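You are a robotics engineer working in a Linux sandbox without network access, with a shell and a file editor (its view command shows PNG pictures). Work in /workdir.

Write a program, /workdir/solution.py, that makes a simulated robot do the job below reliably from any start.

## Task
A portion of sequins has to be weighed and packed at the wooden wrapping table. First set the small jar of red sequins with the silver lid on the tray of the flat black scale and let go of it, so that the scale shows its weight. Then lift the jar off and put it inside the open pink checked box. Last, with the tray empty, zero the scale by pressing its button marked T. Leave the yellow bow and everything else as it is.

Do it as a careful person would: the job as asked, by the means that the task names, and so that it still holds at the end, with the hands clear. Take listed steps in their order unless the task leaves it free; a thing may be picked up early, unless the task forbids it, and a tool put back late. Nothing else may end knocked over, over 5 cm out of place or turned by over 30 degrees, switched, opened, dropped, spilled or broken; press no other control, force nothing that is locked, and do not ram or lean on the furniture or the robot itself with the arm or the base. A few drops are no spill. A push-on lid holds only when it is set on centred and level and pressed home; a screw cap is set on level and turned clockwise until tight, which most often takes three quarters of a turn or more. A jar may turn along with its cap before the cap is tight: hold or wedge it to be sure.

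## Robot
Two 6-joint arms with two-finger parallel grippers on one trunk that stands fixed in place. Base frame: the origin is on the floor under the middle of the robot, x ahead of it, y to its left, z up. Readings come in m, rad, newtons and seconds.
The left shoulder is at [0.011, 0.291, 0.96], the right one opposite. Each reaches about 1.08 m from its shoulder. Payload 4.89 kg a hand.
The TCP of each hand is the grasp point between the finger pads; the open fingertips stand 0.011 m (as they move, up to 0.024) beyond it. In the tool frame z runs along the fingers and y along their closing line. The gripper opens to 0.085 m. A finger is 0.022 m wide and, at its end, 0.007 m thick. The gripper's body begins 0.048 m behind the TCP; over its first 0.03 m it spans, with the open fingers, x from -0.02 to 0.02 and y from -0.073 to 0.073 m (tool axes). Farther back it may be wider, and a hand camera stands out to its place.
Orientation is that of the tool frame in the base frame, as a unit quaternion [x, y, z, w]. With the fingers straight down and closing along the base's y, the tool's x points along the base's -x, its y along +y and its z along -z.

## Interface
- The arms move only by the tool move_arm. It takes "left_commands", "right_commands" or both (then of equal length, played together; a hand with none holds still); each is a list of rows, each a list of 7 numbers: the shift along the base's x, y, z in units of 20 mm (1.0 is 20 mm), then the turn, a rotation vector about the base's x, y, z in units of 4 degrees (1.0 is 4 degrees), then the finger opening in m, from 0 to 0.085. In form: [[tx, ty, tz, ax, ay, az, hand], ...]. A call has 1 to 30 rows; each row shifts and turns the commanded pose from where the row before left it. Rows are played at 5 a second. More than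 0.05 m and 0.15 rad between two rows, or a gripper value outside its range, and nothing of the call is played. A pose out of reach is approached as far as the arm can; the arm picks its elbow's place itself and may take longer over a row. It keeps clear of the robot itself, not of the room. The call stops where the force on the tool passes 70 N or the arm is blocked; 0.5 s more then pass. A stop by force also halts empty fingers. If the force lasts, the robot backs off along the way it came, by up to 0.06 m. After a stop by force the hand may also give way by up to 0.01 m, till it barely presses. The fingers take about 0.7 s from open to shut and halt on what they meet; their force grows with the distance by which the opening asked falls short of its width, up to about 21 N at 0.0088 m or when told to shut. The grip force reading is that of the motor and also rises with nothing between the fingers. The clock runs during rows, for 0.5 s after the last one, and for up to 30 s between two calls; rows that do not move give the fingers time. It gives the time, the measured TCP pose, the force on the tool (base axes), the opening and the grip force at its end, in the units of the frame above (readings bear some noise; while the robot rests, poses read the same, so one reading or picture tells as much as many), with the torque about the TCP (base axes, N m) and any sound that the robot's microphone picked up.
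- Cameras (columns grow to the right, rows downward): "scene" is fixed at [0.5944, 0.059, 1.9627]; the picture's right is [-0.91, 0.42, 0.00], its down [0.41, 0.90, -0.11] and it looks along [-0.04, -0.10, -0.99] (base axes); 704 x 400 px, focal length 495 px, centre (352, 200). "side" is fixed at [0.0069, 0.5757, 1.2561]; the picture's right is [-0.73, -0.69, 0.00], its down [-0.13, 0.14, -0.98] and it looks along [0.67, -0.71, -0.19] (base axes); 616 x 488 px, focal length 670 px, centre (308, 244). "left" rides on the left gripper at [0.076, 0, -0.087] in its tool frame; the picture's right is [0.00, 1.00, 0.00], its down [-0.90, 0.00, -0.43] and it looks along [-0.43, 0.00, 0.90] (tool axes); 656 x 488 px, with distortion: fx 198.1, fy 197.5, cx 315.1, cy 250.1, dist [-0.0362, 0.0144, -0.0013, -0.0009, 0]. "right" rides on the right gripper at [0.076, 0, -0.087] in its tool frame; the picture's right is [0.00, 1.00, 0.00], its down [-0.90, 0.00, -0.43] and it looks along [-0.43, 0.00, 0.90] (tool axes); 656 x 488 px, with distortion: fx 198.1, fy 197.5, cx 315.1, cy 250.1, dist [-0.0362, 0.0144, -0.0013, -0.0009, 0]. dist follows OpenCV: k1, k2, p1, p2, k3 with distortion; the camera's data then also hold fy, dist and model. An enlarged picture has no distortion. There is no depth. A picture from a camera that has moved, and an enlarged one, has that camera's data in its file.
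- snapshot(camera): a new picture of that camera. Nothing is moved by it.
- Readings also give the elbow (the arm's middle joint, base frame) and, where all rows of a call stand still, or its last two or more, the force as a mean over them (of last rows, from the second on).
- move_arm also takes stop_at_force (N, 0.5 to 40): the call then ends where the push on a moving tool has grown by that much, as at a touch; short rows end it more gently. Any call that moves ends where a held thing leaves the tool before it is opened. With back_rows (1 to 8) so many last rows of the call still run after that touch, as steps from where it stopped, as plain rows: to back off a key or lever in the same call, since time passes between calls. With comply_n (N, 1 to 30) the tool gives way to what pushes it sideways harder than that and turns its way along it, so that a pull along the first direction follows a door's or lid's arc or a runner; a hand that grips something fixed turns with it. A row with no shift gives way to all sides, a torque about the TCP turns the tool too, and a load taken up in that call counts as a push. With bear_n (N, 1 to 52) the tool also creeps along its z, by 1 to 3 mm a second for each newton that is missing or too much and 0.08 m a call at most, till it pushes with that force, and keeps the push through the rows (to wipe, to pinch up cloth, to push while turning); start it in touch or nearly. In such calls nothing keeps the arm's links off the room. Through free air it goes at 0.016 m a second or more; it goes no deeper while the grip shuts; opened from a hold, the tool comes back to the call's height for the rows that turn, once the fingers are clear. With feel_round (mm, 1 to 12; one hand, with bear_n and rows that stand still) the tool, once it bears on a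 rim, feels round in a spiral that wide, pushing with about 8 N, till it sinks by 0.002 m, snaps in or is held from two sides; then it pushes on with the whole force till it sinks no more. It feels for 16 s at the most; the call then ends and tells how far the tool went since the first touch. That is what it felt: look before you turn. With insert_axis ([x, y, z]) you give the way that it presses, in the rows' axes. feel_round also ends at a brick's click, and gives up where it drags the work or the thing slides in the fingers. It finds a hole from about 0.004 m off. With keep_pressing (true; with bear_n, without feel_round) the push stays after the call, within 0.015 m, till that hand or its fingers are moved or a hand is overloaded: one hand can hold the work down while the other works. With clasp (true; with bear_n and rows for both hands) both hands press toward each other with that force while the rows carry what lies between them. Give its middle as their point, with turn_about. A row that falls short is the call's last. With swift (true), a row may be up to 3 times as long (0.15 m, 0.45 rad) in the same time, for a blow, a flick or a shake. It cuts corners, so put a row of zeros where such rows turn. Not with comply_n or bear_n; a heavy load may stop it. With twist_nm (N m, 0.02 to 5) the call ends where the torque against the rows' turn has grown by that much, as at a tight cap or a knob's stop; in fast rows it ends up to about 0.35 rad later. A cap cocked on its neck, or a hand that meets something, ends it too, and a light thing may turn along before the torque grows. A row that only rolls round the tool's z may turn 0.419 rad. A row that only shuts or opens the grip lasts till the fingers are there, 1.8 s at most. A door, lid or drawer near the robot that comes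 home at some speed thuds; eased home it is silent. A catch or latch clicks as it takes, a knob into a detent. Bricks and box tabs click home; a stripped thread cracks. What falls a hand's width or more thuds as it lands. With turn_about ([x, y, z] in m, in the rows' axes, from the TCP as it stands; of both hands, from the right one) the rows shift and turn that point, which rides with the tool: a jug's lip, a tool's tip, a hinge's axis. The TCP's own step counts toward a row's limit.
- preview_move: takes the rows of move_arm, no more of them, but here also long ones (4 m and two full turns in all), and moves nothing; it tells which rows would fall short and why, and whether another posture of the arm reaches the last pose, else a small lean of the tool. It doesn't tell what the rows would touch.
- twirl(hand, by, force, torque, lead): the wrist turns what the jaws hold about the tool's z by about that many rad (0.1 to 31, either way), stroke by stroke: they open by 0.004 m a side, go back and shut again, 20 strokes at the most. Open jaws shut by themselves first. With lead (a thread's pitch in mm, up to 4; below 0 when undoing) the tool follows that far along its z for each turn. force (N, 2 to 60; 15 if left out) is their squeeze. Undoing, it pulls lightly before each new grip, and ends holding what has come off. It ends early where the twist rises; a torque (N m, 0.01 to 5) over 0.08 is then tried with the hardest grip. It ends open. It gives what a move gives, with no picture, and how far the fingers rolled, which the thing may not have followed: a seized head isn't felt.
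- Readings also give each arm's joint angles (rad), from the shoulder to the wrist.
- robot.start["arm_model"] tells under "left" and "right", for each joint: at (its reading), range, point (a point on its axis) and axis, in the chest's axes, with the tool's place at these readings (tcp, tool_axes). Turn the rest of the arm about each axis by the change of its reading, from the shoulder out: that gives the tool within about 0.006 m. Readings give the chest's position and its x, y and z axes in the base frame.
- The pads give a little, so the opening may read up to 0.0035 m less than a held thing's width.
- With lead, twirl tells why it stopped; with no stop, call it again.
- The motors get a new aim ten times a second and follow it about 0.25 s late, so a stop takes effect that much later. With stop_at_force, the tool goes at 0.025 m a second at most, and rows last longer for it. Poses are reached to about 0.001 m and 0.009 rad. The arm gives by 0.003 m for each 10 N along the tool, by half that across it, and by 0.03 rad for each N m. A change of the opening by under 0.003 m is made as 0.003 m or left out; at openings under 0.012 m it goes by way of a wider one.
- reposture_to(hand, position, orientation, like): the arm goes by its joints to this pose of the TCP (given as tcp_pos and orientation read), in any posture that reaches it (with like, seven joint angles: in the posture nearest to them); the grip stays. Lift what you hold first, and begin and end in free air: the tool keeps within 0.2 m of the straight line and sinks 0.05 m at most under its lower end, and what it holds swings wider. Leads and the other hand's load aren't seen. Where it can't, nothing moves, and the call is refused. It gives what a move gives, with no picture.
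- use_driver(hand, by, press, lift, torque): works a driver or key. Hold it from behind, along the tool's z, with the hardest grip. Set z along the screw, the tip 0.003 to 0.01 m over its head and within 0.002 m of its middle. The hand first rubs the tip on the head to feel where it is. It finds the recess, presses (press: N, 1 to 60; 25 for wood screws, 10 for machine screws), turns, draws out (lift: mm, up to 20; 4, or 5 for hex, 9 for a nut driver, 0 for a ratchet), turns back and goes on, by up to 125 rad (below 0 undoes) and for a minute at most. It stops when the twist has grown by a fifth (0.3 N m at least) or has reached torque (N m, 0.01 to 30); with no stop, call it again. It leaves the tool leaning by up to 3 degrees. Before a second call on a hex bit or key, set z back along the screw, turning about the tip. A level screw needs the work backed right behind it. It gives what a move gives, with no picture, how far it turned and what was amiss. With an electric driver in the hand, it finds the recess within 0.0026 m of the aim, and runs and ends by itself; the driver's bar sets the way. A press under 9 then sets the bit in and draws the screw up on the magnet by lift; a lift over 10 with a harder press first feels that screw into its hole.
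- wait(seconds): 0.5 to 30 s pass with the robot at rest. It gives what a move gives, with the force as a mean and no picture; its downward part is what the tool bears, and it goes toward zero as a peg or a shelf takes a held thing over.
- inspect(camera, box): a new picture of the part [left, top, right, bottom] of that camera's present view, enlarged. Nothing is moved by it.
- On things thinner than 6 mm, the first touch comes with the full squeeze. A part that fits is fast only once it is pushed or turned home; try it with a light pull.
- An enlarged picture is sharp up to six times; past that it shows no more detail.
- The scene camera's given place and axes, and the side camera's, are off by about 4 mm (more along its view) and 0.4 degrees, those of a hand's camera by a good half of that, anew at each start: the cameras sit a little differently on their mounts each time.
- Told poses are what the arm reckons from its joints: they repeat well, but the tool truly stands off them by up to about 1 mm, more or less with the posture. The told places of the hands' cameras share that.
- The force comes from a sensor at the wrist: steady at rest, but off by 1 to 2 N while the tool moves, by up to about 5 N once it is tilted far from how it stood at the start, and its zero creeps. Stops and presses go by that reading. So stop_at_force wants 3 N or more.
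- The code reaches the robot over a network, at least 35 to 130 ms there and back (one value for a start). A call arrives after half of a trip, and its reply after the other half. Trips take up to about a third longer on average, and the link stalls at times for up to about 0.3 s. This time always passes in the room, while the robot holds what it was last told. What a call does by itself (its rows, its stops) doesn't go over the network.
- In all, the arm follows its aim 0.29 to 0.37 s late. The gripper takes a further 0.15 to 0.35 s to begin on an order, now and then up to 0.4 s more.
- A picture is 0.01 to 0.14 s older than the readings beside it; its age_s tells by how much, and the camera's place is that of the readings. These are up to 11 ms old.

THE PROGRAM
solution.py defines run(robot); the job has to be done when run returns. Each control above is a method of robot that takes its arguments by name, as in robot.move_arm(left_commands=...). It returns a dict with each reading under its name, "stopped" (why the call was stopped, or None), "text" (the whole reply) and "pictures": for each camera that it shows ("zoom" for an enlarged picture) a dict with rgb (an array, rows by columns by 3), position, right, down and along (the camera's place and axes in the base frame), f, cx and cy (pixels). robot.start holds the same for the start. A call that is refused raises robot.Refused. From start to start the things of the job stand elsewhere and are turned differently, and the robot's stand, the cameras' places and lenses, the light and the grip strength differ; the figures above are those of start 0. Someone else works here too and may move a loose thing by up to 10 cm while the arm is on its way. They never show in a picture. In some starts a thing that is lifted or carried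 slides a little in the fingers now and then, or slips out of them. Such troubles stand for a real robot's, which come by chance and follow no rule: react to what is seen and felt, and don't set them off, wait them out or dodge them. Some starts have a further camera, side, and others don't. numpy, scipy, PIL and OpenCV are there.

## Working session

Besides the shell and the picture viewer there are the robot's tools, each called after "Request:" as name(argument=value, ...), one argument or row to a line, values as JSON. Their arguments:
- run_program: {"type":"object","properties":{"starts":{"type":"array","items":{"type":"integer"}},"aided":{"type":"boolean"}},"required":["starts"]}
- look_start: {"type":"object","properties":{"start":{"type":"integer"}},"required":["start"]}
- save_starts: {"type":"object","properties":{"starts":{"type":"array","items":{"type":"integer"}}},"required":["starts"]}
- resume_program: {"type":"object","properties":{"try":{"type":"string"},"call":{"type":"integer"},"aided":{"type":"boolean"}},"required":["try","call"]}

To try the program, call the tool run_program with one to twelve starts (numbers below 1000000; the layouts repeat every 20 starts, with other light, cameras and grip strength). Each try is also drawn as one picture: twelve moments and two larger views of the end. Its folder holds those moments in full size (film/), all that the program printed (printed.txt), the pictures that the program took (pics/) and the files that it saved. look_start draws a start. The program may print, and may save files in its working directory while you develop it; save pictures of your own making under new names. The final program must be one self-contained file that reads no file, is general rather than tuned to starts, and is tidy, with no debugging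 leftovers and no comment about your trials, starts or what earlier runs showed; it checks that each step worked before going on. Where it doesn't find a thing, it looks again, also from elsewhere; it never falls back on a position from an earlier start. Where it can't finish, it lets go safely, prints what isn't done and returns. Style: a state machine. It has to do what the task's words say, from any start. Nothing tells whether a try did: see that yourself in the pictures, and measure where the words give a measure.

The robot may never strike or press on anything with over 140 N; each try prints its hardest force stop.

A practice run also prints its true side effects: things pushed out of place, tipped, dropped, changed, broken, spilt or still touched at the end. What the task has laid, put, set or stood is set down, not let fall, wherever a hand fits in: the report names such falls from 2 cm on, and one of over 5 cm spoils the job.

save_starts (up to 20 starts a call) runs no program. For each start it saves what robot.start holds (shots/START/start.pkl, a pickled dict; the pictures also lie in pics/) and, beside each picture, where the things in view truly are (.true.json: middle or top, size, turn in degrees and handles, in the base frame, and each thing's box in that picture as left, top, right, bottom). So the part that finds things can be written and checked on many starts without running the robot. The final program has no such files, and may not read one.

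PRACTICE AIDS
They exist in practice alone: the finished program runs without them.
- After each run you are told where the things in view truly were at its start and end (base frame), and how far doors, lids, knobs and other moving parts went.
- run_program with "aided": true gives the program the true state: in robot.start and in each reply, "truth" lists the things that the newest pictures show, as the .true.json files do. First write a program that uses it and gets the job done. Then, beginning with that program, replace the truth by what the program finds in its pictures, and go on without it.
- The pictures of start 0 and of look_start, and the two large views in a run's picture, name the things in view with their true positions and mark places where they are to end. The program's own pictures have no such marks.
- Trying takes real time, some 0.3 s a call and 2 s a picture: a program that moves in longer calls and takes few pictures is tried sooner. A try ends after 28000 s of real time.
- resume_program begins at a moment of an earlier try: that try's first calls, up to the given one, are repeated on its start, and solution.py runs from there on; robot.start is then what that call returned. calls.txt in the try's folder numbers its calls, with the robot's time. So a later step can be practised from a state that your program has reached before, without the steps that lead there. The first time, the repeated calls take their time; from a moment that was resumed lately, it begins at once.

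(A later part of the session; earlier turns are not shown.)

```bash
cd /workdir; cat dev/p0.py dev/p1.py
```

```text
"""Weigh the jar of sequins, pack it in the pink box and zero the scale.

A hand's pose is (x, y, z, yaw, tilt): the TCP, the turn about the vertical, and the
lean about the fingers' closing line that raises the camera's side of the hand.
"""
from collections import Counter, namedtuple

import cv2
import numpy as np
from scipy.spatial.transform import Rotation

# Sizes of the table and of the things on it, in metres.
TABLE = 0.88
JAR_RADIUS, JAR_HEIGHT = 0.0245, 0.064
BOX_SIZE, BOX_RIM, BOX_FLOOR = (0.19, 0.28), TABLE + 0.11, TABLE + 0.011
SCALE_SIZE, TRAY, BUTTON_TOP = (0.22, 0.17), TABLE + 0.018, TABLE + 0.021
CLUTTER_TOP = TABLE + 0.1

# Parts of the scale, in its own axes.
TRAY_AT, TRAY_SIZE = (0.018, 0.0), (0.146, 0.14)
DISPLAY_AT, DISPLAY_SIZE = (-0.086, 0.0), (0.024, 0.06)
BUTTON_AT = (-0.086, -0.055)

# How the hands work.
OPEN, SHUT = 0.085, 0.0
SHUT_TIPS = 0.023           # reach of the shut fingertips beyond the TCP
STANDING_GRIP = 0.037       # height of the TCP over the foot of a standing jar
LYING_GRIP = 0.029          # and over the underside of a lying one
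HOVER = 0.09                # height over a grip from which the jar is looked at
FLIGHT = BOX_RIM + 0.06     # height at which an empty hand passes over everything
PARKED = {"left": np.array([0.4, 0.46, 1.16, 0, 0]), "right": np.array([0.4, -0.46, 1.16, 0, 0])}
LOOKOUTS = (("left", np.array([0.58, 0.0, 1.25, 0, -0.4])),
            ("right", np.array([0.62, -0.25, 1.17, 0, -0.4])),
            ("left", np.array([0.62, 0.2, 1.17, 0, -0.4])))


# ------------------------------------------------------------------ geometry

def turn(angle):
    return np.array([[np.cos(angle), -np.sin(angle)], [np.sin(angle), np.cos(angle)]])


def ramp(value, zero, one):
    return np.clip((value - zero) / (one - zero), 0, 1)


def length(vector):
    return np.linalg.norm(vector, axis=-1)


def strongest(matches):
    return max(matches, key=lambda match: match[0])


class Rect(namedtuple("Rect", "x y yaw size")):
    """A rectangle seen from above."""

    @property
    def centre(self):
        return np.array([self.x, self.y])

    def point(self, local):
        return self.centre + np.asarray(local) @ turn(self.yaw).T

    def part(self, local, size):
        return Rect(*self.point(local), self.yaw, size)

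    def corners(self):
        return self.point(np.array([[1, 1], [-1, 1], [-1, -1], [1, -1]]) * self.size / 2)

    def distance(self, xy):
        """Distance from the outline, negative inside."""
        over = np.abs((xy - self.centre) @ turn(self.yaw)) - np.array(self.size) / 2
        return length(np.maximum(over, 0)) + np.minimum(over.max(axis=-1), 0)


class Grid:
    """A level raster; rows run along x and columns along y."""

    def __init__(self, centre, half, step):
        count = np.round(np.broadcast_to(half, 2) / step).astype(int)
        self.centre, self.step, self.shape = np.array(centre[:2]), step, tuple(2 * count + 1)
        self.origin = self.centre - count * step
        self.xy = self.origin + step * np.moveaxis(np.indices(self.shape), 0, -1)

    def inner(self, half):
        return np.all(np.abs(self.xy - self.centre) <= half, axis=-1)

    def value(self, raster, xy):
        cell = np.round((xy - self.origin) / self.step).astype(int)
        cell = np.clip(cell, 0, np.array(self.shape) - 1)
        return raster[cell[..., 0], cell[..., 1]]

    def peak(self, raster):
        cell = np.unravel_index(np.argmax(raster), self.shape)
        return float(raster[cell]), self.xy[cell]

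    def hull(self, points):
        """How much of each cell the convex hull of the points covers."""
        cells = np.clip((points - self.origin) / self.step, -3000, 3000)[:, ::-1]
        cover = np.zeros(self.shape, np.uint8)
        cv2.fillConvexPoly(cover, cv2.convexHull(np.int32(cells * 16)), 255, cv2.LINE_AA, 4)
        return cover / np.float32(255)

    def distance_to(self, mask):
        return cv2.distanceTransform(np.uint8(~mask), cv2.DIST_L2, 5) * self.step


WORK = Grid((0.72, 0.0), (0.3, 0.62), 0.003)


# ------------------------------------------------------------------ pictures

class Picture:
    def __init__(self, data, on_hand=False, shift=(0, 0)):
        self.data, self.on_hand = data, on_hand
        self.rgb = np.float32(data["rgb"])
        self.place = np.asarray(data["position"], float) + [*shift, 0]

    def slopes(self, xy, z):
        ray = np.concatenate([xy, np.full_like(xy[..., :1], z)], axis=-1) - self.place
        depth = np.maximum(ray @ self.data["along"], 1e-4)
        return [np.clip(ray @ self.data[axis] / depth, -3, 3) for axis in ("right", "down")]

    def pixels(self, x, y):
        k1, k2, p1, p2, k3 = self.data.get("dist", [0] * 5)
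        r2 = x * x + y * y
        radial = 1 + r2 * (k1 + r2 * (k2 + r2 * k3))
        u = x * radial + 2 * p1 * x * y + p2 * (r2 + 2 * x * x)
        v = y * radial + 2 * p2 * x * y + p1 * (r2 + 2 * y * y)
        return (self.data["cx"] + self.data["f"] * u,
                self.data["cy"] + self.data.get("fy", self.data["f"]) * v)

    def sample(self, xy, z, between_fingers=False):
        """Colours of the points xy at height z, and which of them are in view."""
        x, y = self.slopes(xy, z)
        u, v = self.pixels(x, y)
        rows, columns = self.rgb.shape[:2]
        seen = (u > 1) & (v > 1) & (u < columns - 2) & (v < rows - 2) & (np.hypot(x, y) < 2.5)
        if self.on_hand and not between_fingers:
            seen &= y < -0.18 + 0.68 * np.maximum(np.abs(x) - 0.25, 0)
        colours = cv2.remap(self.rgb, np.float32(u), np.float32(v), cv2.INTER_LINEAR,
                            borderMode=cv2.BORDER_REPLICATE)
        return colours, seen

    def silhouette(self, rect, top):
        """The part of the table that an upright block covers or hides."""
        foot, eye = rect.corners(), self.place
        cast = eye[:2] + (foot - eye[:2]) * (eye[2] - TABLE) / max(eye[2] - top, 0.01)
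        return WORK.hull(np.vstack([foot, cast]))


def correlate(raster, kernel):
    return cv2.filter2D(np.float32(raster), -1, np.float32(kernel), borderType=cv2.BORDER_CONSTANT)


def mean_over(raster, region):
    return correlate(raster, region / region.sum())


def tones(rgb):
    """Hue in degrees (red is 0), saturation and brightness."""
    hue, saturation, value = cv2.split(cv2.cvtColor(rgb / np.float32(255), cv2.COLOR_RGB2HSV))
    return (hue + 180) % 360 - 180, saturation, value


def gradients(rgb):
    return np.gradient(cv2.GaussianBlur(np.log(rgb + 25), (0, 0), 0.9), axis=(0, 1))


def sharpness(rgb):
    gx, gy = gradients(rgb)
    return np.sqrt((gx * gx + gy * gy).sum(axis=-1))


def edge_directions(rgb, seen):
    """Cosine and sine of twice the direction across each edge, however faint it is."""
    gx, gy = gradients(rgb)
    xx, yy, xy = (gx * gx).sum(axis=-1), (gy * gy).sum(axis=-1), (gx * gy).sum(axis=-1)
    strength = np.sqrt(xx + yy)
    crest = strength / (cv2.dilate(strength, np.ones((3, 3))) + 1e-6)
    weight = seen * crest / (strength ** 2 + 0.008 ** 2)
    return (xx - yy) * weight, 2 * xy * weight


# ------------------------------------------------------------------ finding the jar

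Jar = namedtuple("Jar", "xy heading")   # heading: where the lid of a lying jar points, else None


def lid_scores(picture, grid, z, by_colour):
    """For each cell: how well a round silver lid at height z, centred there, fits."""
    rgb, seen = picture.sample(grid.xy, z, between_fingers=True)
    cosine, sine = edge_directions(rgb, seen)
    offset = Grid((0, 0), JAR_RADIUS + 3 * grid.step, grid.step).xy
    radius, angle = length(offset), np.arctan2(offset[..., 1], offset[..., 0])
    ring = np.exp(-0.5 * ((radius - JAR_RADIUS + 0.0004) / (0.6 * grid.step)) ** 2)
    ring /= ring.sum()
    outline = correlate(cosine, ring * np.cos(2 * angle)) + correlate(sine, ring * np.sin(2 * angle))
    if not by_colour:
        return outline
    _, saturation, value = tones(rgb)
    silver = ramp(saturation, 0.45, 0.3) * ramp(value, 0.12, 0.25) * seen
    return outline * ramp(mean_over(silver, radius < JAR_RADIUS - 0.003), 0.3, 0.85)


def best_lid(picture, near, within, heights, by_colour=False):
    """The best match for the lid close to a place: its score and its middle."""
    grid = Grid(near, within + JAR_RADIUS + 0.005, 0.001)
    allowed = grid.inner(within)
    score, xy, z = strongest((*grid.peak(lid_scores(picture, grid, z, by_colour) * allowed), z)
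                             for z in heights)
    return score, np.append(xy, z)


def roundness(picture, lid):
    """The share of the lid's rim along which the picture has an edge."""
    angles = np.linspace(0, 2 * np.pi, 120, endpoint=False)
    radii = JAR_RADIUS - 0.0003 + 0.0005 * np.arange(-10, 11)
    xy = lid[:2] + radii[:, None] * np.column_stack([np.cos(angles), np.sin(angles)])[:, None]
    rgb, _ = picture.sample(xy, lid[2], between_fingers=True)
    sectors = np.log(rgb + 25).reshape(24, 5, -1, 3).mean(axis=1)
    edges = length(sectors[:, 3:] - sectors[:, :-3])
    rim, inside = edges[:, 6:12].max(axis=1), edges[:, :5].max(axis=1)
    return float(np.mean(ramp(rim / (inside + 0.01), 1.0, 2.0)))


def standing_jar(picture, near, within, by_colour):
    """The likeliest standing jar round a place, and how sure that is."""
    grid = Grid(near, np.add(within, JAR_RADIUS + 0.005), 0.002)
    spread = np.linspace(-1, 1, 7) if picture.on_hand else np.zeros(1)
    matches = []
    for z in BOX_FLOOR + JAR_HEIGHT + 0.012 * spread[::3]:
        scores = lid_scores(picture, grid, z, by_colour) * grid.inner(within)
        for _ in range(3):
            xy = grid.peak(scores)[1]
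            scores[length(grid.xy - xy) < 0.02] = 0
            score, lid = best_lid(picture, xy, 0.008, z + 0.009 * spread, by_colour)
            matches.append((score * roundness(picture, lid), Jar(lid[:2], None)))
    return strongest(matches)


def lying_jar(picture, near, within, floor):
    """The likeliest jar on its side (red, then a pale neck and lid), and how sure that is."""
    grid = Grid(near, np.add(within, 0.05), 0.002)
    rgb, seen = picture.sample(grid.xy, floor + 1.4 * JAR_RADIUS, between_fingers=True)
    cosine, sine = edge_directions(rgb, seen)
    hue, saturation, value = tones(rgb)
    red = ramp(np.abs(hue - 2), 20, 14) * ramp(saturation, 0.58, 0.72) * ramp(value, 0.1, 0.2) * seen
    pale = ramp(saturation, 0.5, 0.3) * ramp(value, 0.25, 0.4) * seen
    offset = Grid((0, 0), 0.05, grid.step).xy
    matches = []
    for heading in np.radians(np.arange(0, 360, 5)):
        along, across = np.moveaxis(offset @ turn(heading), -1, 0)
        sequins = Rect(*turn(heading)[:, 0] * -0.012, heading, (0.04, 0.045)).distance(offset)
        neck = (along > 0.009) & (along < JAR_HEIGHT / 2)
        body = mean_over(red, sequins < 0) - mean_over(red, (sequins > 0) & (sequins < 0.012))
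        crosswise = cosine * np.cos(2 * heading) + sine * np.sin(2 * heading)
        end = (np.abs(along - JAR_HEIGHT / 2) < 0.003) & (np.abs(across) < 0.02)
        sides = neck & (np.abs(np.abs(across) - JAR_RADIUS) < 0.002)
        outline = (mean_over(crosswise, end) - mean_over(crosswise, sides)) / 2
        scores = body * mean_over(pale, neck & (np.abs(across) < 0.021)) * ramp(outline, -0.2, 0.7)
        score, xy = grid.peak(scores * grid.inner(within))
        matches.append((score, Jar(xy, heading)))
    return strongest(matches)


def find_jar(picture, room, near, within, by_colour):
    sure, jar = standing_jar(picture, near, within, by_colour)
    if sure > 0.42:
        return jar
    sure, jar = lying_jar(picture, near, within, BOX_FLOOR)
    if sure > 0.25:
        return lying_jar(picture, jar.xy, 0.02, room.floor(jar.xy))[1]
    return None


# ------------------------------------------------------------------ finding the box and the scale

def woodness(rgb):
    hue, saturation, value = tones(rgb)
    brown = ramp(hue, 17, 23) * ramp(hue, 46, 42)
    return brown * ramp(saturation, 0.33, 0.45) * ramp(value, 0.2, 0.32)


def box_evidence(rgb):
    """+1 on the box's pink, -1 on what is brown, 0 on anything else."""
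    hue, saturation, value = tones(rgb)
    coloured = ramp(saturation, 0.12, 0.22) * ramp(value, 0.12, 0.2)
    pink = ramp(hue, -35, -22) * ramp(hue, 14, 8) * ramp(saturation, 0.85, 0.75)
    return coloured * (pink - ramp(hue, 14, 22) * ramp(hue, 70, 55))


def scale_evidence(rgb):
    """+1 on what is black, -1 on what is bright brown, 0 on anything else."""
    hue, saturation, value = tones(rgb)
    chroma = saturation * value
    black = ramp(value, 0.55, 0.4) * ramp(chroma, 0.17, 0.11)
    return black - ramp(chroma, 0.15, 0.21) * ramp(hue, 12, 20) * ramp(hue, 60, 48)


Block = namedtuple("Block", "name size top evidence")
BOX = Block("box", BOX_SIZE, BOX_RIM, box_evidence)
SCALE = Block("scale", SCALE_SIZE, TRAY, scale_evidence)


def search_block(block, picture, front):
    """The rough outline of a block anywhere on the table, or None."""
    grid = Grid(WORK.centre, (0.36, 0.66), 0.006)
    rgb, seen = picture.sample(grid.xy, block.top)
    evidence = block.evidence(rgb) * seen
    offset = Grid((0, 0), 0.2, grid.step).xy
    matches = []
    for yaw in np.radians(np.arange(-90, 90, 7.5)):
        distance = Rect(0, 0, yaw, block.size).distance(offset)
        inner = mean_over(evidence, (distance < 0) & (distance > -0.025))
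        outer = mean_over(evidence, (distance > 0) & (distance < 0.025))
        scores = np.minimum(inner + 0.15, (inner - outer) / 2) * (grid.xy[..., 0] > front + 0.03)
        matches.append((*grid.peak(scores), yaw))
    score, xy, yaw = strongest(matches)
    return Rect(*xy, yaw, block.size) if score > 0.3 else None


def refine_block(block, pictures, rect):
    """Shift and turn an outline until it best explains the pictures."""
    views = []
    for picture in pictures:
        rgb, seen = picture.sample(WORK.xy, TABLE)
        views.append((picture, block.evidence(rgb) * seen))

    def score(place):
        outline = Rect(*place, block.size)
        return sum(np.vdot(evidence, view.silhouette(outline, block.top)) for view, evidence in views)

    place, step = np.array(rect[:3]), 0.016
    best = score(place)
    while step > 0.0009:
        trials = place + step * np.vstack([np.diag([1, 1, 8]), -np.diag([1, 1, 8])])
        gain, trial = strongest((score(trial) - best, trial) for trial in trials)
        if gain > 150 * step:
            best, place = best + gain, trial
        else:
            step /= 2
    return Rect(*place, block.size)


def bare_share(block, picture, rect):
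    """The share of a block's border in which the picture shows bare wood."""
    grid = Grid(rect.centre, 0.18, 0.004)
    rgb, seen = picture.sample(grid.xy, block.top)
    distance = rect.distance(grid.xy)
    return float(np.mean((woodness(rgb) * seen)[(distance < -0.005) & (distance > -0.025)]))


def find_display(picture, scale):
    """The best match for the scale's lit display: its contrast and its outline."""
    grid = Grid(scale.point(DISPLAY_AT), 0.07, 0.001)
    rgb, seen = picture.sample(grid.xy, TRAY)
    level = np.log(rgb[..., 1] + 25)
    offset = Grid((0, 0), 0.042, grid.step).xy
    matches = []
    for yaw in scale.yaw + np.radians(np.arange(-6, 7, 2)):
        distance = Rect(0, 0, yaw, DISPLAY_SIZE).distance(offset)
        scores = (mean_over(level, (distance < 0) & (distance > -0.003))
                  - mean_over(level, (distance > 0) & (distance < 0.003)))
        scores *= (mean_over(seen, distance < 0.002) > 0.99) & grid.inner(0.02)
        matches.append((*grid.peak(scores), yaw))
    score, xy, yaw = strongest(matches)
    return score, Rect(*xy, yaw, DISPLAY_SIZE)


def facing(scale, pictures):
    """The scale's outline, turned so that its display is at the right end."""
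    ways = (scale, scale._replace(yaw=scale.yaw + np.pi))
    return max(ways, key=lambda way: sum(find_display(picture, way)[0] for picture in pictures))


def shows_weight(picture, scale):
    """True for a reading of several digits, False for a lone zero, None if unreadable."""
    contrast, display = find_display(picture, scale)
    if contrast < 0.4:
        return None
    local = Grid((0, 0), np.array(DISPLAY_SIZE) / 2 - 0.0025, 0.0004).xy
    green = cv2.GaussianBlur(picture.sample(display.point(local), TRAY)[0][..., 1], (0, 0), 1)
    paper = cv2.morphologyEx(green, cv2.MORPH_CLOSE, np.ones((17, 17)))
    ink = np.sort(1 - green / (paper + 1), axis=0)[-6:].mean(axis=0)
    if ink.max() < 0.2:
        return None
    span = np.ptp(local[0, ink > max(0.1, 0.35 * ink.max()), 1]) / DISPLAY_SIZE[1]
    return None if span < 0.35 else bool(span > 0.58)


def find_button(picture, scale):
    """The middle of the round button with the white T, or None."""
    grid = Grid(BUTTON_AT, 0.035, 0.0005)
    rgb, seen = picture.sample(scale.point(grid.xy), BUTTON_TOP)
    offset = Grid((0, 0), 0.007, grid.step).xy
    bar = Rect(0.0036, 0, 0, (0.0016, 0.0082)).distance(offset)
    stem = Rect(0, 0, 0, (0.0088, 0.0016)).distance(offset)
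    glyph = np.float32(ramp(np.minimum(bar, stem), 0.0006, -0.0004))
    match = cv2.matchTemplate(np.ascontiguousarray(rgb[..., 1]), glyph, cv2.TM_CCOEFF_NORMED)
    match = np.pad(match, len(glyph) // 2) * (mean_over(seen, length(offset) < 0.007) > 0.99)
    score, local = grid.peak(match)
    return scale.point(local) if score > 0.7 else None


def find_front(picture):
    """The x of the table's near edge, where the floor's dull brown turns to wood."""
    rgb, _ = picture.sample(WORK.xy, TABLE)
    yellow = np.log((rgb[..., 1] + 25) ** 2 / (rgb[..., 2] + 25))
    jumps = np.median((yellow[3:] - yellow[:-3])[:, 60:-60], axis=1)
    xs = WORK.xy[2:-1, 0, 0]
    return float(xs[np.argmax(jumps * (xs < 0.62))])


def find_clutter(picture, front, known):
    """Outlines of the other things on the table; grain, glare and shadows are left out."""
    rgb, seen = picture.sample(WORK.xy, TABLE)
    lighter = sharpness(np.maximum(rgb, cv2.medianBlur(np.uint8(rgb), 51))) > 0.085
    ignored = ~seen | (WORK.xy[..., 0] < front)
    for rect, top in known:
        ignored |= picture.silhouette(rect, top) > 0
    edges = (sharpness(rgb) > 0.16) & (WORK.distance_to(lighter) < 0.012)
    edges &= WORK.distance_to(ignored) > 0.018
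    return edges & (correlate(edges, np.ones((5, 5))) > 5.5)
```

```bash
cd /workdir; cat dev/p2.py dev/p3.py
```

```text
# ------------------------------------------------------------------ planning

# The open hand as balls in its own axes: x, y, z, radius.
HAND = np.array(
    [(0, side * y, z, radius) for side in (-1, 1) for y, z, radius in (
        (0.047, 0.003, 0.012), (0.05, -0.015, 0.013), (0.055, -0.035, 0.016),
        (0.054, -0.06, 0.024), (0.035, -0.085, 0.03))]
    + [(0, 0, z, radius) for z, radius in (
        (-0.075, 0.032), (-0.11, 0.044), (-0.15, 0.046), (-0.19, 0.046), (-0.242, 0.07))]
    + [(0.082, 0, -0.098, 0.034), (0.05, 0, -0.12, 0.02)])
YAWS = np.radians(np.arange(-220, 221, 10))
LEANS = np.radians([0, 12, 24, 34])
BARRED = 20.0   # a cost from which on a pose or a way is not taken

Plan = namedtuple("Plan", "cost hand grip goal")


def axes(poses):
    """The tool's axes, as columns."""
    cy, sy = np.cos(poses[..., 3]), np.sin(poses[..., 3])
    ct, st = np.cos(poses[..., 4]), np.sin(poses[..., 4])
    rows = ([-cy * ct, -sy, -cy * st], [-sy * ct, cy, -sy * st], [st, 0 * st, -ct])
    return np.stack([np.stack(row, axis=-1) for row in rows], axis=-2)


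def at_height(poses, z):
    poses = np.array(poses, float)
    poses[..., 2] = z
    return poses


def raised(poses, by):
    return at_height(poses, poses[..., 2] + by)


def hand_balls(poses):
    return poses[..., None, :3] + HAND[:, :3] @ np.swapaxes(axes(poses), -1, -2)


def poses_at(spots, heights, yaws, tilt):
    """One pose for each spot and each yaw."""
    spots = np.atleast_2d(spots)
    poses = np.zeros((len(spots), len(yaws), 5))
    poses[..., :2], poses[..., 2] = spots[:, None], np.reshape(heights, (-1, 1))
    poses[..., 3], poses[..., 4] = yaws, tilt
    return poses.reshape(-1, 5)


class Arm:
    """What one arm can reach, from the lengths in its model."""

    def __init__(self, start, hand):
        model = start["arm_model"][hand]
        point, axis = np.add(model["point"], start["chest position"]), np.array(model["axis"])
        tcp = np.add(model["tcp"], start["chest position"])
        self.base = point[0]
        self.upper = length(np.cross(point[3] - point[1], axis[1]))
        self.fore = length(np.cross(point[4] - point[3], axis[1]))
        self.offset = (point[5] - point[0]) @ axis[1]
        self.wrist = abs((point[6] - point[5]) @ axis[5])
        self.tool = length(tcp - point[6]) + abs((point[6] - point[5]) @ axis[6])

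    def strain(self, poses):
        """0 in an easy posture, rising toward the arm's limits and barred beyond them."""
        tool = axes(poses)
        wrist = poses[..., :3] - self.tool * tool[..., 2] - self.base
        reach = np.maximum(length(wrist[..., :2]), 0.2)
        heading = np.arctan2(wrist[..., 1], wrist[..., 0]) - np.arcsin(self.offset / reach)
        side = np.stack([-np.sin(heading), np.cos(heading), 0 * heading], axis=-1)
        link = np.cross(tool[..., 2], side)
        spread = length(link)
        link /= spread[..., None] + 1e-9
        span = length(wrist - self.wrist * link - self.offset * side)
        elbow = np.arccos(np.clip((span ** 2 - self.upper ** 2 - self.fore ** 2)
                                  / (2 * self.upper * self.fore), -1, 1))
        roll = np.arctan2(-(link * tool[..., 1]).sum(axis=-1), -(link * tool[..., 0]).sum(axis=-1))
        roll += 2 * np.pi * np.round((poses[..., 3] - heading - roll) / (2 * np.pi))
        barred = ((elbow < 0.3) | (np.abs(roll) > 2.9) | (spread < 0.5) | (reach < 0.28)
                  | (self.base[0] + wrist[..., 0] > 0.84))
        return 4 * np.maximum(0.6 - elbow, 0) + 100 * barred


class Room:
    """The table with the box, the scale and whatever else is in the way."""

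    def __init__(self, front, box, scale, clutter):
        self.front, self.box, self.scale = front, box, scale
        self.clutter = WORK.distance_to(clutter)

    def on_tray(self, xy):
        return self.scale.part(TRAY_AT, TRAY_SIZE).distance(xy) < -JAR_RADIUS

    def in_box(self, xy):
        return self.box.distance(xy) < 0

    def floor(self, xy):
        return np.where(self.in_box(xy), BOX_FLOOR, np.where(self.scale.distance(xy) < 0, TRAY, TABLE))

    def obstacles(self, xy):
        """Level distance to the box's walls, the scale and the clutter, each with its top."""
        return ((np.abs(self.box.distance(xy)), BOX_RIM),
                (np.maximum(self.scale.distance(xy), 0), BUTTON_TOP),
                (WORK.value(self.clutter, xy), CLUTTER_TOP))

    def level_room(self, xy):
        """How far the flat surface under a place stretches round it."""
        return np.minimum.reduce([
            np.abs(self.box.distance(xy)), np.abs(self.scale.distance(xy)) + 0.01,
            length(xy - self.scale.point(BUTTON_AT)), WORK.value(self.clutter, xy),
            xy[..., 0] - self.front - 0.02])

    def free_spots(self, near, within, step, radius):
        spots = Grid(near, within, step).xy.reshape(-1, 2)
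        return spots[self.level_room(spots) > radius]

    def crowding(self, poses):
        """0 for a hand well clear of everything, barred where it would touch."""
        balls = hand_balls(poses)
        cost = 0
        for (distance, top), price in zip(self.obstacles(balls[..., :2]), (50, 50, 5)):
            gap = np.hypot(distance, np.maximum(balls[..., 2] - top, 0)) - HAND[:, 3]
            gap = gap.min(axis=-1)
            wanted = 0.015 if top == BUTTON_TOP else 0.03
            cost = cost + 150 * np.maximum(wanted - gap, 0) + price * ramp(gap, 0.006, -0.004)
        return cost

    def lowest(self, poses, hang):
        """The least TCP height at which the hand, and a jar hanging that far below it, are clear."""
        balls = hand_balls(at_height(poses, 0))
        radius = HAND[:, 3] + 0.01
        z = self.floor(poses[..., :2]) + hang + 0.012
        for distance, top in self.obstacles(balls[..., :2]):
            over = top + np.sqrt(np.maximum(radius ** 2 - distance ** 2, 0)) - balls[..., 2]
            z = np.maximum(z, np.where(distance < radius, over, 0).max(axis=-1))
        for (distance, top), margin in zip(self.obstacles(poses[..., :2]), (0.05, 0.009, 0.012)):
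            z = np.maximum(z, np.where(distance < JAR_RADIUS + 0.012, top + hang + margin, 0))
        return z


def pose_costs(arm, room, poses):
    """What it costs to work at each pose and to come down to it from above."""
    inside = room.in_box(poses[:, :2])
    high = at_height(poses, np.where(inside, BOX_RIM + 0.05 + STANDING_GRIP, poses[:, 2] + HOVER))
    return np.maximum(arm.strain(poses), arm.strain(high)) + room.crowding(poses)


def best_pose(arm, room, poses, yaw, extra=0):
    costs = pose_costs(arm, room, poses) + 0.1 * np.abs(poses[:, 3] - yaw) + extra
    return costs.min(), poses[costs.argmin()]


def best_goal(arm, room, spots, wanted, hang, yaws, tilt, yaw):
    """The best pose in which to put the jar down, near the wanted place."""
    if len(spots) == 0:
        return np.inf, None
    poses = poses_at(spots, room.floor(spots) + hang, yaws, tilt)
    return best_pose(arm, room, poses, yaw, 8 * length(poses[:, :2] - wanted))


def standing_plans(hand, arm, room, jar, spots, yaw):
    """Ways to take a standing jar to one of the spots."""
    for lean in LEANS:
        grips = poses_at(jar.xy, room.floor(jar.xy) + STANDING_GRIP, YAWS, lean)
        take, grip = best_pose(arm, room, grips, yaw)
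        put, goal = best_goal(arm, room, spots, spots.mean(axis=0), STANDING_GRIP, YAWS, lean, grip[3])
        yield Plan(take + put + 1.2 * lean, hand, grip, goal)


def lying_plans(hand, arm, room, jar, yaw):
    """Ways to stand a lying jar up, or else to lay it where that can be done."""
    spots = room.free_spots((room.front + 0.13, 0), (0.1, 0.4), 0.025, 0.055)
    spots = spots[room.floor(spots) != BOX_FLOOR]
    z = room.floor(jar.xy) + LYING_GRIP
    laps = 2 * np.pi * np.arange(-2, 2)
    for tilt in np.radians([-42, -32, -22]):
        take, grip = best_pose(arm, room, poses_at(jar.xy, z, jar.heading + np.pi + laps, tilt), yaw)
        put, goal = best_goal(arm, room, spots, jar.xy, JAR_HEIGHT / 2, YAWS, tilt + np.pi / 2, grip[3])
        yield Plan(take + put + tilt, hand, grip, goal)
    for quarter in np.pi / 2 * np.arange(4):
        for lean in LEANS:
            grips = poses_at(jar.xy, z, jar.heading + quarter + laps, lean)
            take, grip = best_pose(arm, room, grips, yaw)
            yaws = (np.pi + quarter + laps[:, None] + np.radians([-30, 0, 30])).ravel()
            put, goal = best_goal(arm, room, spots, jar.xy, LYING_GRIP, yaws, lean, grip[3])
            yield Plan(take + put + lean + 6, hand, grip, goal)


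def route(arm, room, start, goal, hang):
    """The lowest clear way for a held jar, keeping over flat surfaces where it can."""
    span = length(goal[:2] - start[:2])
    count = int(max(span / 0.012, length(goal[3:] - start[3:]) / 0.1)) + 3
    t = np.linspace(0, 1, count)[:, None]
    bends = Grid((0, 0), 1, 0.2).xy.reshape(-1, 1, 2) * min(0.6 * span, 0.25)
    controls = np.tile(start + np.array([[0.5], [0], [1]]) * (goal - start), (len(bends), 1, 1))
    controls[..., :2] = (start[:2] + goal[:2]) / 2 + bends
    ways = (1 - t) ** 2 * start + 2 * t * (1 - t) * controls.reshape(-1, 1, 5) + t ** 2 * goal
    z = np.pad(room.lowest(ways, hang), ((0, 0), (1, 1)), mode="edge")
    z = np.maximum.reduce([z[:, :-2], z[:, 1:-1], z[:, 2:]])
    z = np.minimum(np.maximum.accumulate(z, axis=1), np.maximum.accumulate(z[:, ::-1], axis=1)[:, ::-1])
    xy = ways[..., :2]
    z = ways[..., 2] = np.where(room.in_box(xy), z.max(axis=1, keepdims=True), z)
    risk = 1 + 30 * (z - hang - room.floor(xy)) + 8 * ramp(room.level_room(xy), 0.06, 0.015)
    costs = (length(np.diff(xy, axis=1)) * risk[:, 1:]).sum(axis=1)
    costs += 0.2 * arm.strain(ways).mean(axis=1) + 5 * z.max(axis=1)
    return ways[costs.argmin()]


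def legs(room, way, hang):
    """Cut a way into short legs, shortest where a jar that slid down would catch on the scale."""
    yield [way[0]]
    leg, used = [], 0.0
    for before, pose in zip(way, way[1:]):
        clearance = pose[2] - hang - room.floor(pose[:2])
        by_edge = -0.01 < room.scale.distance(pose[:2]) < JAR_RADIUS + 0.025
        stride = 0.2 if clearance > 0.08 else 0.018 if by_edge else 0.055
        leg.append(pose)
        used += length(pose[:2] - before[:2]) / stride + abs(pose[2] - before[2]) / 0.06
        if used >= 1:
            yield leg
            leg, used = [], 0.0
    if leg:
        yield leg


# ------------------------------------------------------------------ the robot

class Body:
    """Moves and pictures in the terms of this job."""

    def __init__(self, robot):
        self.robot, self.now = robot, robot.start
        self.scene_shift = np.zeros(2)

    def tool(self, hand):
        return Rotation.from_quat(self.now[hand + "_orientation"]).as_matrix()

    def pose(self, hand):
        tool, joints = self.tool(hand), self.now[hand + "_joint angles"]
        yaw = np.arctan2(-tool[0, 1], tool[1, 1])
        wound = (joints[6] - joints[0]) * (1 if hand == "left" else -1)
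        yaw += 2 * np.pi * np.round((wound - yaw) / (2 * np.pi))
        return np.array([*self.now[hand + "_tcp_pos"], yaw, np.arctan2(tool[2, 0], -tool[2, 2])])

    def opening(self, hand):
        return self.now[hand + "_opening"]

    def move(self, hand, path, opening, step=0.04, **options):
        """Go along the poses in straight lines; False if something stopped the hand."""
        here, tool, rows = self.pose(hand), self.tool(hand), []
        for there in np.atleast_2d(path):
            change = there - here
            count = int(max(length(change[:3]) / step, length(change[3:]) / 0.125)) + 1
            for pose in np.linspace(here, there, count + 1)[1:]:
                twist = Rotation.from_matrix(axes(pose) @ tool.T).as_rotvec(degrees=True)
                rows.append([*(change[:3] / count / 0.02).tolist(), *(twist / 4).tolist(), opening])
                tool = axes(pose)
            here = there
        for first in range(0, len(rows), 30):
            self.now = self.robot.move_arm(**{hand + "_commands": rows[first:first + 30]}, **options)
            if self.now["stopped"]:
                return False
        return True

    def feel_down(self, hand, pose, opening, force):
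        """Go slowly to the pose; True if the hand touched something on the way."""
        return not self.move(hand, pose, opening, step=0.0045, stop_at_force=force)

    def fingers(self, hand, opening):
        self.now = self.robot.move_arm(**{hand + "_commands": [[0.0] * 6 + [opening]] * 2})

    def wait(self, seconds):
        self.now = self.robot.wait(seconds=seconds)

    def fly(self, hand, pose, opening=OPEN):
        """Take an empty hand to the pose, over the top of everything unless it is close."""
        here, path = self.pose(hand), [pose]
        if length(pose[:2] - here[:2]) > 0.012 or length(pose[3:] - here[3:]) > 0.1:
            path = [at_height(here, max(here[2], FLIGHT)), at_height(pose, max(pose[2], FLIGHT)), pose]
        return self.move(hand, path, opening)

    def park(self, *hands):
        for hand in hands:
            if length(self.pose(hand) - PARKED[hand]) > 0.03:
                self.fly(hand, PARKED[hand])

    def look(self, camera):
        data = self.robot.snapshot(camera=camera)["pictures"][camera]
        return Picture(data, shift=self.scene_shift) if camera == "scene" else Picture(data, True)

    def zoom(self, camera, view, xy, z, half):
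        """An enlarged picture round a place in the camera's present view."""
        x, y = view.slopes(xy + half * np.array([[1, 1], [1, -1], [-1, 1], [-1, -1]]), z)
        rows, columns = view.rgb.shape[:2]
        u, v = view.pixels(x, y)
        u, v = np.clip(u, 0, columns), np.clip(v, 0, rows)
        if min(np.ptp(u), np.ptp(v)) < 24:
            return view
        box = [int(u.min()), int(v.min()), int(u.max()), int(v.max())]
        data = self.robot.inspect(camera=camera, box=box)["pictures"]["zoom"]
        return Picture(data, shift=view.place[:2] - view.data["position"][:2])


# ------------------------------------------------------------------ the job

class Stuck(Exception):
    """The job cannot go on."""


class Job:
    """The state machine: each state is a method that returns the next one."""

    VISITS = {"survey": 8, "approach": 40, "grasp": 14, "carry": 40, "set_down": 20, "tare": 5}

    def __init__(self, robot):
        self.refused, self.body = robot.Refused, Body(robot)
        self.arms = {hand: Arm(robot.start, hand) for hand in PARKED}
        self.hand, self.room, self.jar, self.plan = "left", None, None, None
        self.holding = False    # the jar is in the fingers
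        self.placed = False     # the jar was last set down, not dropped
        self.lid_height = 0.0   # of the held jar over the TCP, as seen when it was gripped
        self.slide = 0.0        # how far it has slid down since
        self.weighed = self.packed = self.zeroed = False
        self.visits = Counter()
< truncated lines 324-337 >
...    steps = (("weighing the jar", self.weighed), ("packing the jar", self.packed),
                 ("zeroing the scale", self.zeroed))
        undone = [step for step, done in steps if not done]
        print("Not done: " + ", ".join(undone) if undone else "Jar weighed and packed, scale zeroed.")

    # -------------------------------------------------------------- states

    def survey(self):
        """Find the box, the scale, the jar and what is in the way."""
        body = self.body
        body.park(self.hand, *PARKED)
        scene = body.look("scene")
        front = find_front(scene)
        box = scale = jar = None
        for hand, lookout in LOOKOUTS:
            self.take_hand(hand)
            body.fly(hand, lookout)
            close = body.look(hand)
            box = box or self.measure(BOX, scene, close, front)
            scale = scale or self.measure(SCALE, scene, close, front)
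            if box and scale:
                shift = np.mean([box[1], scale[1]], axis=0)
                scene = Picture(scene.data, shift=body.scene_shift + shift)
                body.scene_shift, front = body.scene_shift + shift, front + shift[0]
                box, scale = (box[0], np.zeros(2)), (facing(scale[0], [scene, close]), np.zeros(2))
                self.room = Room(front, box[0], scale[0], np.zeros(WORK.shape, bool))
                for picture in (scene, close):
                    jar = jar or find_jar(picture, self.room, (front + 0.17, 0), (0.19, 0.55), True)
            if jar:
                around = Rect(*jar.xy, 0, (JAR_HEIGHT, JAR_HEIGHT))
                known = [(box[0], BOX_RIM), (scale[0], TRAY), (around, TRAY + JAR_HEIGHT)]
                self.room = Room(front, box[0], scale[0], find_clutter(scene, front, known))
                self.jar = jar
                return self.decide
        if self.visits["survey"] > 3 or self.packed:
            raise Stuck("the " + ("box" if not box else "scale" if not scale else "jar") + " is not in sight")
        return self.survey

    def decide(self):
        """Tick off what the jar's place shows as done, and choose the next step."""
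        room, jar = self.room, self.jar
        standing = self.placed and jar.heading is None
        if not self.weighed and standing and room.on_tray(jar.xy):
            return self.weigh
        self.packed = self.weighed and standing and bool(room.in_box(jar.xy))
        if self.packed:
            return self.finish if self.zeroed else self.tare
        self.zeroed = False
        self.plan = self.make_plan()
        if self.plan.cost > BARRED:
            raise Stuck("no hand can take the jar without touching something else")
        self.take_hand(self.plan.hand)
        return self.approach

    def approach(self):
        """Come down over the jar, looking on the way; start again if it has moved."""
        body, grip = self.body, self.plan.grip.copy()
        standing = self.jar.heading is None
        for height in (HOVER, 0.05 if standing else HOVER):
            pose = raised(grip, height)
            if not standing:
                pose[4] = max(pose[4], 0)
            body.fly(self.hand, pose)
            picture = body.look(self.hand)
            moved = self.follow([picture])
            jar = find_jar(picture, self.room, self.jar.xy, 0.12, False)
            if jar is None:
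                return self.survey
            shift = jar.xy - self.jar.xy
            moved |= length(shift) > 0.007 or (jar.heading is None) != standing
            moved |= not standing and not moved and np.cos(jar.heading - self.jar.heading) < 0.99
            self.jar = jar
            if moved:
                return self.decide
            grip[:2] += shift
        self.plan = self.plan._replace(grip=grip)
        return self.grasp

    def grasp(self):
        """Lower the open fingers round the jar and shut them."""
        body, hand, grip = self.body, self.hand, self.plan.grip
        standing = self.jar.heading is None
        body.fly(hand, raised(grip, 0.05))
        if body.feel_down(hand, grip, OPEN, 6):
            return self.withdraw
        if standing:
            picture = body.look(hand)
            score, lid = best_lid(picture, grip, 0.03, self.lid_heights(-0.01))
            if score * roundness(picture, lid) > 0.4 and length(lid[:2] - grip[:2]) > 0.01:
                return self.withdraw
        self.placed = False
        body.fingers(hand, SHUT)
        widths = (0.048,) if standing else (0.048, JAR_HEIGHT)
        if min(abs(body.opening(hand) - width) for width in widths) > 0.005:
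            return self.withdraw
        self.holding, self.slide = True, 0.0
        if standing:
            lid = best_lid(body.look(hand), body.pose(hand), 0.009, self.lid_heights(-0.01))[1]
            self.lid_height = lid[2] - body.pose(hand)[2]
        return self.carry

    def carry(self):
        """Carry the jar low, in short legs, checking the grip and the way after each."""
        body, hand, room = self.body, self.hand, self.room
        goal = self.plan.goal if self.jar.heading is not None else self.standing_goal()
        hang = self.hang() if self.jar.heading is None else 0.042
        self.plan = self.plan._replace(goal=goal)
        start = body.pose(hand)
        if length(goal[:2] - start[:2]) < 0.004 and length(goal[3:] - start[3:]) < 0.05:
            return self.set_down
        way = route(self.arms[hand], room, start, goal, hang)
        for leg in legs(room, way, hang):
            arrived = body.move(hand, leg, SHUT, step=0.025)
            if not self.still_held():
                return self.withdraw
            pictures = [body.look(hand)]
            if self.slid(pictures[0]) or not arrived:
                return self.carry
            if leg[-1][2] > BOX_RIM or np.array_equal(leg[-1], way[-1]):
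                pictures.append(body.look("scene"))
            if self.follow(pictures):
                return self.carry
        return self.set_down

    def set_down(self):
        """Lower the jar until it is felt to stand, then let go."""
        body, hand = self.body, self.hand
        above, floor = body.pose(hand), self.room.floor(self.plan.goal[:2])
        bottom = at_height(self.plan.goal, TABLE + self.hang() - 0.008)
        bottom[2] = max(bottom[2], floor + SHUT_TIPS)
        body.feel_down(hand, bottom, SHUT, 4.5)
        if not self.still_held():
            return self.withdraw
        self.slid(body.look(hand))
        if body.pose(hand)[2] - self.hang() > floor + 0.014:
            body.move(hand, above, SHUT, step=0.02)
            if not self.still_held():
                return self.withdraw
            self.follow([body.look(hand), body.look("scene")])
            return self.carry
        self.placed = True
        return self.withdraw

    def withdraw(self):
        """Open the fingers, lift the hand and see where the jar is."""
        body, hand = self.body, self.hand
        body.fingers(hand, OPEN)
        self.holding = False
        here = body.pose(hand)
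        z = max(here[2], self.room.floor(here[:2]) + STANDING_GRIP + HOVER)
        body.move(hand, at_height(here, z), OPEN, step=0.02)
        picture = body.look(hand)
        self.follow([picture])
        jar = find_jar(picture, self.room, here[:2], 0.12, False)
        if jar is None:
            return self.survey
        self.jar = jar
        return self.decide

    def weigh(self):
        """Leave the jar alone on the tray until the display shows its weight."""
        self.body.wait(2.5)
        self.weighed = self.read_display() is not False
        self.placed = self.weighed
        return self.decide

    def tare(self):
        """Find the T from close by and press it until it clicks."""
        body, room = self.body, self.room
        attempt = self.visits["tare"] - 1
        yaw = (room.scale.yaw + np.pi) % (2 * np.pi) - np.pi + (0, 0.8, -0.8)[attempt % 3]
        poses = poses_at(room.scale.point(BUTTON_AT), BUTTON_TOP + SHUT_TIPS, YAWS, 0)
        extra = np.abs(poses[:, 3] - yaw)
        options = [(*best_pose(arm, room, poses, yaw, extra), hand) for hand, arm in self.arms.items()]
        cost, press, hand = min(options, key=lambda option: option[0] + 0.3 * (option[2] != self.hand))
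        if cost > BARRED:
            raise Stuck("no hand can reach the button")
        self.take_hand(hand)
        for height in (0.09, 0.06):
            body.fly(hand, raised(press, height), SHUT)
            view = body.look(hand)
            if self.follow([view]):
                return self.tare
            button = find_button(body.zoom(hand, view, press[:2], BUTTON_TOP, 0.04), room.scale)
            if button is None:
                body.park(hand)
                self.follow([body.look("scene")])
                return self.tare
            press[:2] = button
        body.move(hand, raised(press, 0.012), SHUT, step=0.015)
        body.feel_down(hand, raised(press, -0.012), SHUT, 9 + 2 * attempt)
        clicked = "click" in str(body.now.get("heard"))
        body.move(hand, raised(press, 0.08), SHUT, step=0.02)
        body.wait(1.5)
        self.zeroed = clicked and not self.read_display()
        return self.finish if self.zeroed else self.tare

    def finish(self):
        """Take the hands away and make sure that the jar is still in the box."""
        body = self.body
        body.park(self.hand, *PARKED)
        scene = body.look("scene")
        self.follow([scene])
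        box = self.room.box
        jar = find_jar(body.zoom("scene", scene, box.centre, BOX_RIM, 0.14), self.room, box.centre, 0.14, True)
        if jar is not None and jar.heading is None and self.room.in_box(jar.xy):
            return None
        return self.survey if self.visits["finish"] == 1 else None

    # -------------------------------------------------------------- helpers

    def take_hand(self, hand):
        if hand != self.hand:
            self.body.park(self.hand)
            self.hand = hand

    @staticmethod
    def measure(block, scene, close, front):
        """A block's outline from the nearer view, and how far off the scene camera sees it."""
        rough = search_block(block, scene, front) or search_block(block, close, front)
        if rough is None:
            return None
        far = refine_block(block, [scene], rough)
        near = refine_block(block, [close], far)
        shift = near.centre - far.centre
        return near, shift * (length(shift) < 0.03)

    def follow(self, pictures):
        """Look whether the box and the scale are still in place; True if one has moved."""
        moved = False
        for block in (BOX, SCALE):
            rect = getattr(self.room, block.name)
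            views = [picture for picture in pictures if picture.place[2] > block.top + 0.06]
            if any(bare_share(block, view, rect) > 0.15 for view in views):
                found = refine_block(block, views, rect)
                if length(found.corners() - rect.corners()).max() > 0.012:
                    setattr(self.room, block.name, found)
                    moved = True
        return moved

    def target_spots(self):
        """Where the jar is to go next: the middle of the tray, or of the box."""
        if self.weighed:
            return self.room.box.point(Grid((0, 0), 1, 1).xy.reshape(-1, 2) * (0.025, 0.045))
        return self.room.scale.point(TRAY_AT + Grid((0, 0), 0.015, 0.015).xy.reshape(-1, 2))

    def make_plan(self):
        plans = []
        for hand, arm in self.arms.items():
            yaw = self.body.pose(hand)[3]
            if self.jar.heading is None:
                plans += standing_plans(hand, arm, self.room, self.jar, self.target_spots(), yaw)
            else:
                plans += lying_plans(hand, arm, self.room, self.jar, yaw)
        return min(plans, key=lambda plan: plan.cost + 0.3 * (plan.hand != self.hand))

    def standing_goal(self):
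        """Where to take the held jar: onward, or to the nearest flat spot for a fresh grip."""
        arm, room, here = self.arms[self.hand], self.room, self.body.pose(self.hand)
        spots = self.target_spots()
        cost, goal = best_goal(arm, room, spots, spots.mean(axis=0), self.hang(), YAWS, here[4], here[3])
        if self.slide > 0.01 or cost > BARRED:
            return self.resting_goal()
        return goal

    def resting_goal(self):
        arm, room, here = self.arms[self.hand], self.room, self.body.pose(self.hand)
        spots = room.free_spots(here, 0.15, 0.01, JAR_RADIUS + 0.008)
        poses = poses_at(spots, room.floor(spots) + self.hang(), here[3] + np.array([0, -0.6, 0.6]), here[4])
        if len(poses) == 0:
            raise Stuck("there is no room to put the jar down")
        return best_pose(arm, room, poses, here[3], 150 * length(poses[:, :2] - here[:2]))[1]

    def hang(self):
        """How far the foot of the held jar is below the TCP."""
        if self.jar.heading is None:
            return STANDING_GRIP + self.slide
        return self.plan.goal[2] - self.room.floor(self.plan.goal[:2])

    def lid_heights(self, lowest):
        top = self.body.pose(self.hand)[2] + JAR_HEIGHT - STANDING_GRIP
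        return top + np.arange(lowest, 0.011, 0.002)

    def still_held(self):
        return self.body.opening(self.hand) > 0.04 and "left the tool" not in str(self.body.now["stopped"])

    def slid(self, picture):
        """Measure how far a standing jar has slid in the fingers; True if that has changed."""
        if self.jar.heading is not None:
            return False
        here = self.body.pose(self.hand)
        score, lid = best_lid(picture, here, 0.009, self.lid_heights(-0.052))
        slide = max(here[2] + self.lid_height - lid[2], 0)
        if score < 0.42 or abs(slide - self.slide) < 0.005:
            return False
        self.slide = slide
        return True

    def read_display(self):
        """Whether the scale shows a weight, by the hand's camera or the scene's; None if unreadable."""
        for camera in (self.hand, "scene"):
            if camera == "scene":
                self.body.park(self.hand)
            view = self.body.look(camera)
            if find_display(view, self.room.scale)[0] > 0.2:
                close = self.body.zoom(camera, view, self.room.scale.point(DISPLAY_AT), TRAY, 0.05)
                weight = shows_weight(close, self.room.scale)
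                if weight is not None:
                    return weight
        return None

    def let_go(self):
        """Put a held jar down where it is and take the hands away."""
        body, hand = self.body, self.hand
        try:
            if self.holding:
                body.feel_down(hand, at_height(body.pose(hand), TABLE + SHUT_TIPS), SHUT, 4.5)
                body.fingers(hand, OPEN)
            body.park(hand, *PARKED)
        except self.refused as reason:
            print("Could not take the hands away:", reason)


def run(robot):
    Job(robot).run()
```

```bash
cd /workdir; cat dev/wrap.py dev/build.sh dev/data.py dev/lg.py; ls runs/007_start3
```

```text
# ---- development wrapper ----
import pickle as _pickle, traceback as _tb, time as _time
_plain_run = run
_trace = []
def _say(*a): _trace.append(' '.join(str(x) for x in a))
np.set_printoptions(precision=3, suppress=True, linewidth=200)
class _Proxy:
    def __init__(self, robot):
        self._r = robot; self.start = robot.start; self.Refused = robot.Refused
        self.log = []; self.truth = {}; self._note('start', {}, robot.start)
    def _note(self, name, kw, r):
        e = {k: v for k, v in r.items() if k != 'pictures'}
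        e['pictures'] = {c: dict(p, rgb=cv2.imencode('.png', p['rgb'])[1]) for c, p in r.get('pictures', {}).items()}
        for t in r.get('truth') or []:
            if t['name'] in ('sequin jar', 'bow box', 'postal scale tare button'):
                old = self.truth.get(t['name']); self.truth[t['name']] = t
                if old and t['name'] != 'sequin jar' and np.linalg.norm(np.subtract(old['centre'], t['centre'])) > 0.004:
                    _say('   ## moved', t['name'], old['centre'], t['centre'])
        self.log.append((name, kw, e))
        if name in ('move_arm', 'wait'):
            h = 'right' if 'right_commands' in kw else 'left'
            j = self.truth.get('sequin jar', {})
            _say('   #%d %s t=%.1f %s n=%d p=%s op=%s F=%s %s %s %s' % (len(self.log) - 1, name[:4], r['time'], h[0], len(kw.get(h + '_commands', [])), r[h + '_tcp_pos'], r[h + '_opening'], r[h + '_ft_force'], (j.get('centre'), j.get('tilt')) if j else '', r.get('heard', ''), (r['stopped'] or '')[:90]))
    def __getattr__(self, name):
        def call(**kw):
            r = getattr(self._r, name)(**kw); self._note(name, kw, r); return r
        return call
def _spy(name, show):
    f = globals()[name]
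    def g(*a, **k):
        r = f(*a, **k); t = show(r, a)
        if t: _say('      ', name, t)
        return r
    globals()[name] = g
_spy('standing_jar', lambda r, a: '%.2f %s' % (r[0], r[1].xy))
_spy('lying_jar', lambda r, a: '%.2f %s %.0f' % (r[0], r[1].xy, np.degrees(r[1].heading)))
_spy('best_lid', lambda r, a: a[2] != 0.008 and '%.2f %s' % r)
_spy('bare_share', lambda r, a: r > 0.07 and '%s %.2f hand=%s' % (a[0].name, r, a[1].on_hand))
_spy('refine_block', lambda r, a: '%s %.3f %.3f %.1f' % (a[0].name, r.x, r.y, np.degrees(r.yaw)))
_spy('shows_weight', lambda r, a: str(r))
_spy('find_button', lambda r, a: str(r))
_spy('route', lambda r, a: 'to %s zmax %.3f n=%d strain %.1f' % (r[-1], r[:, 2].max(), len(r), a[0].strain(r).max()))
_states = []
def _state(name):
    f = getattr(Job, name)
    def g(self):
        _say('==', name, 'jar', self.jar, 'slide %.3f' % self.slide, self.plan if name == 'approach' else '')
        _states.append(name[:3] + ('*' if name == 'carry' and self.slide else '') + ('L' if name == 'approach' and self.jar.heading is not None else ''))
        return f(self)
    g.__name__ = name; setattr(Job, name, g)
for _n in 'survey decide approach grasp carry set_down withdraw weigh tare finish'.split(): _state(_n)
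def run(robot):
    p = _Proxy(robot)
    try:
        _plain_run(p)
    except Exception:
        _say(_tb.format_exc()); print(_tb.format_exc()[-600:])
    finally:
        print(' '.join(s for s in _states if s != 'dec'))
        open('trace.txt', 'w').write('\n'.join(_trace) + '\n')
        _pickle.dump(p.log, open('log.pkl', 'wb'))
#!/bin/bash
cd /workdir; cat dev/p0.py dev/p1.py dev/p2.py dev/p3.py > dev/main.py
cp dev/main.py solution.py
for x in "$@"; do cat dev/$x.py >> solution.py; done
python3 -c "import ast;ast.parse(open('solution.py').read())" && wc -l solution.py
import sys, pickle, glob, numpy as np, cv2
sys.path.insert(0,'/workdir/dev')
from lg import load, pic
from summ import truth
def code(*parts):
    g={}
    exec(''.join(open(f'/workdir/dev/{p}.py').read() for p in parts),g); return g
SHOTS=list(range(40))+list(range(1040,1060))
def shot(n):
    return pickle.load(open(f'/workdir/shots/{n}/start.pkl','rb')), truth(n)
def logged(pattern):
    for d in sorted(glob.glob('/workdir/runs/'+pattern)):
        T={}; last=None
        for i,(name,kw,e) in enumerate(load(d)):
            for t in e.get('truth') or []: T[t['name']]=t
            if 'left_tcp_pos' in e: last=e
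            if name in('snapshot','inspect'):
                yield d.split('/')[-1],i,name,kw['camera'],pic(e),dict(T),last
import pickle, cv2, numpy as np, glob, os
def load(d):
    log=pickle.load(open(d+'/log.pkl','rb'))
    return log
def pic(e,cam=None):
    c,p=next(iter(e['pictures'].items())) if cam is None else (cam,e['pictures'][cam])
    return dict(p,rgb=cv2.imdecode(p['rgb'],1))
def sheet(items,out,cols=4,sc=0.7):
    ims=[]
    for name,im in items:
        im=cv2.resize(np.ascontiguousarray(im[:,:,::-1]),None,fx=sc,fy=sc,interpolation=cv2.INTER_AREA); cv2.putText(im,name,(4,16),0,0.5,(0,255,0),1); ims.append(im)
    H=max(i.shape[0] for i in ims); W=max(i.shape[1] for i in ims); rows=(len(ims)+cols-1)//cols
    o=np.zeros((rows*H,cols*W,3),np.uint8)
    for i,im in enumerate(ims): o[(i//cols)*H:(i//cols)*H+im.shape[0],(i%cols)*W:(i%cols)*W+im.shape[1]]=im
    cv2.imwrite(out,o)
if __name__=='__main__':
    import sys
    items=[]
    for a in sys.argv[3:]:
        d,ix=a.split(':'); log=load(glob.glob('runs/'+d)[0])
        for i in ix.split(','):
            i=int(i)
            while not log[i][2]['pictures']: i+=1
            items.append((f'{d}#{i}',pic(log[i][2])['rgb']))
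    sheet(items,'dev/m1.png',int(sys.argv[1]),float(sys.argv[2]))
calls.txt
film
film.png
log.pkl
pics
printed.txt
solution.py
trace.txt
```

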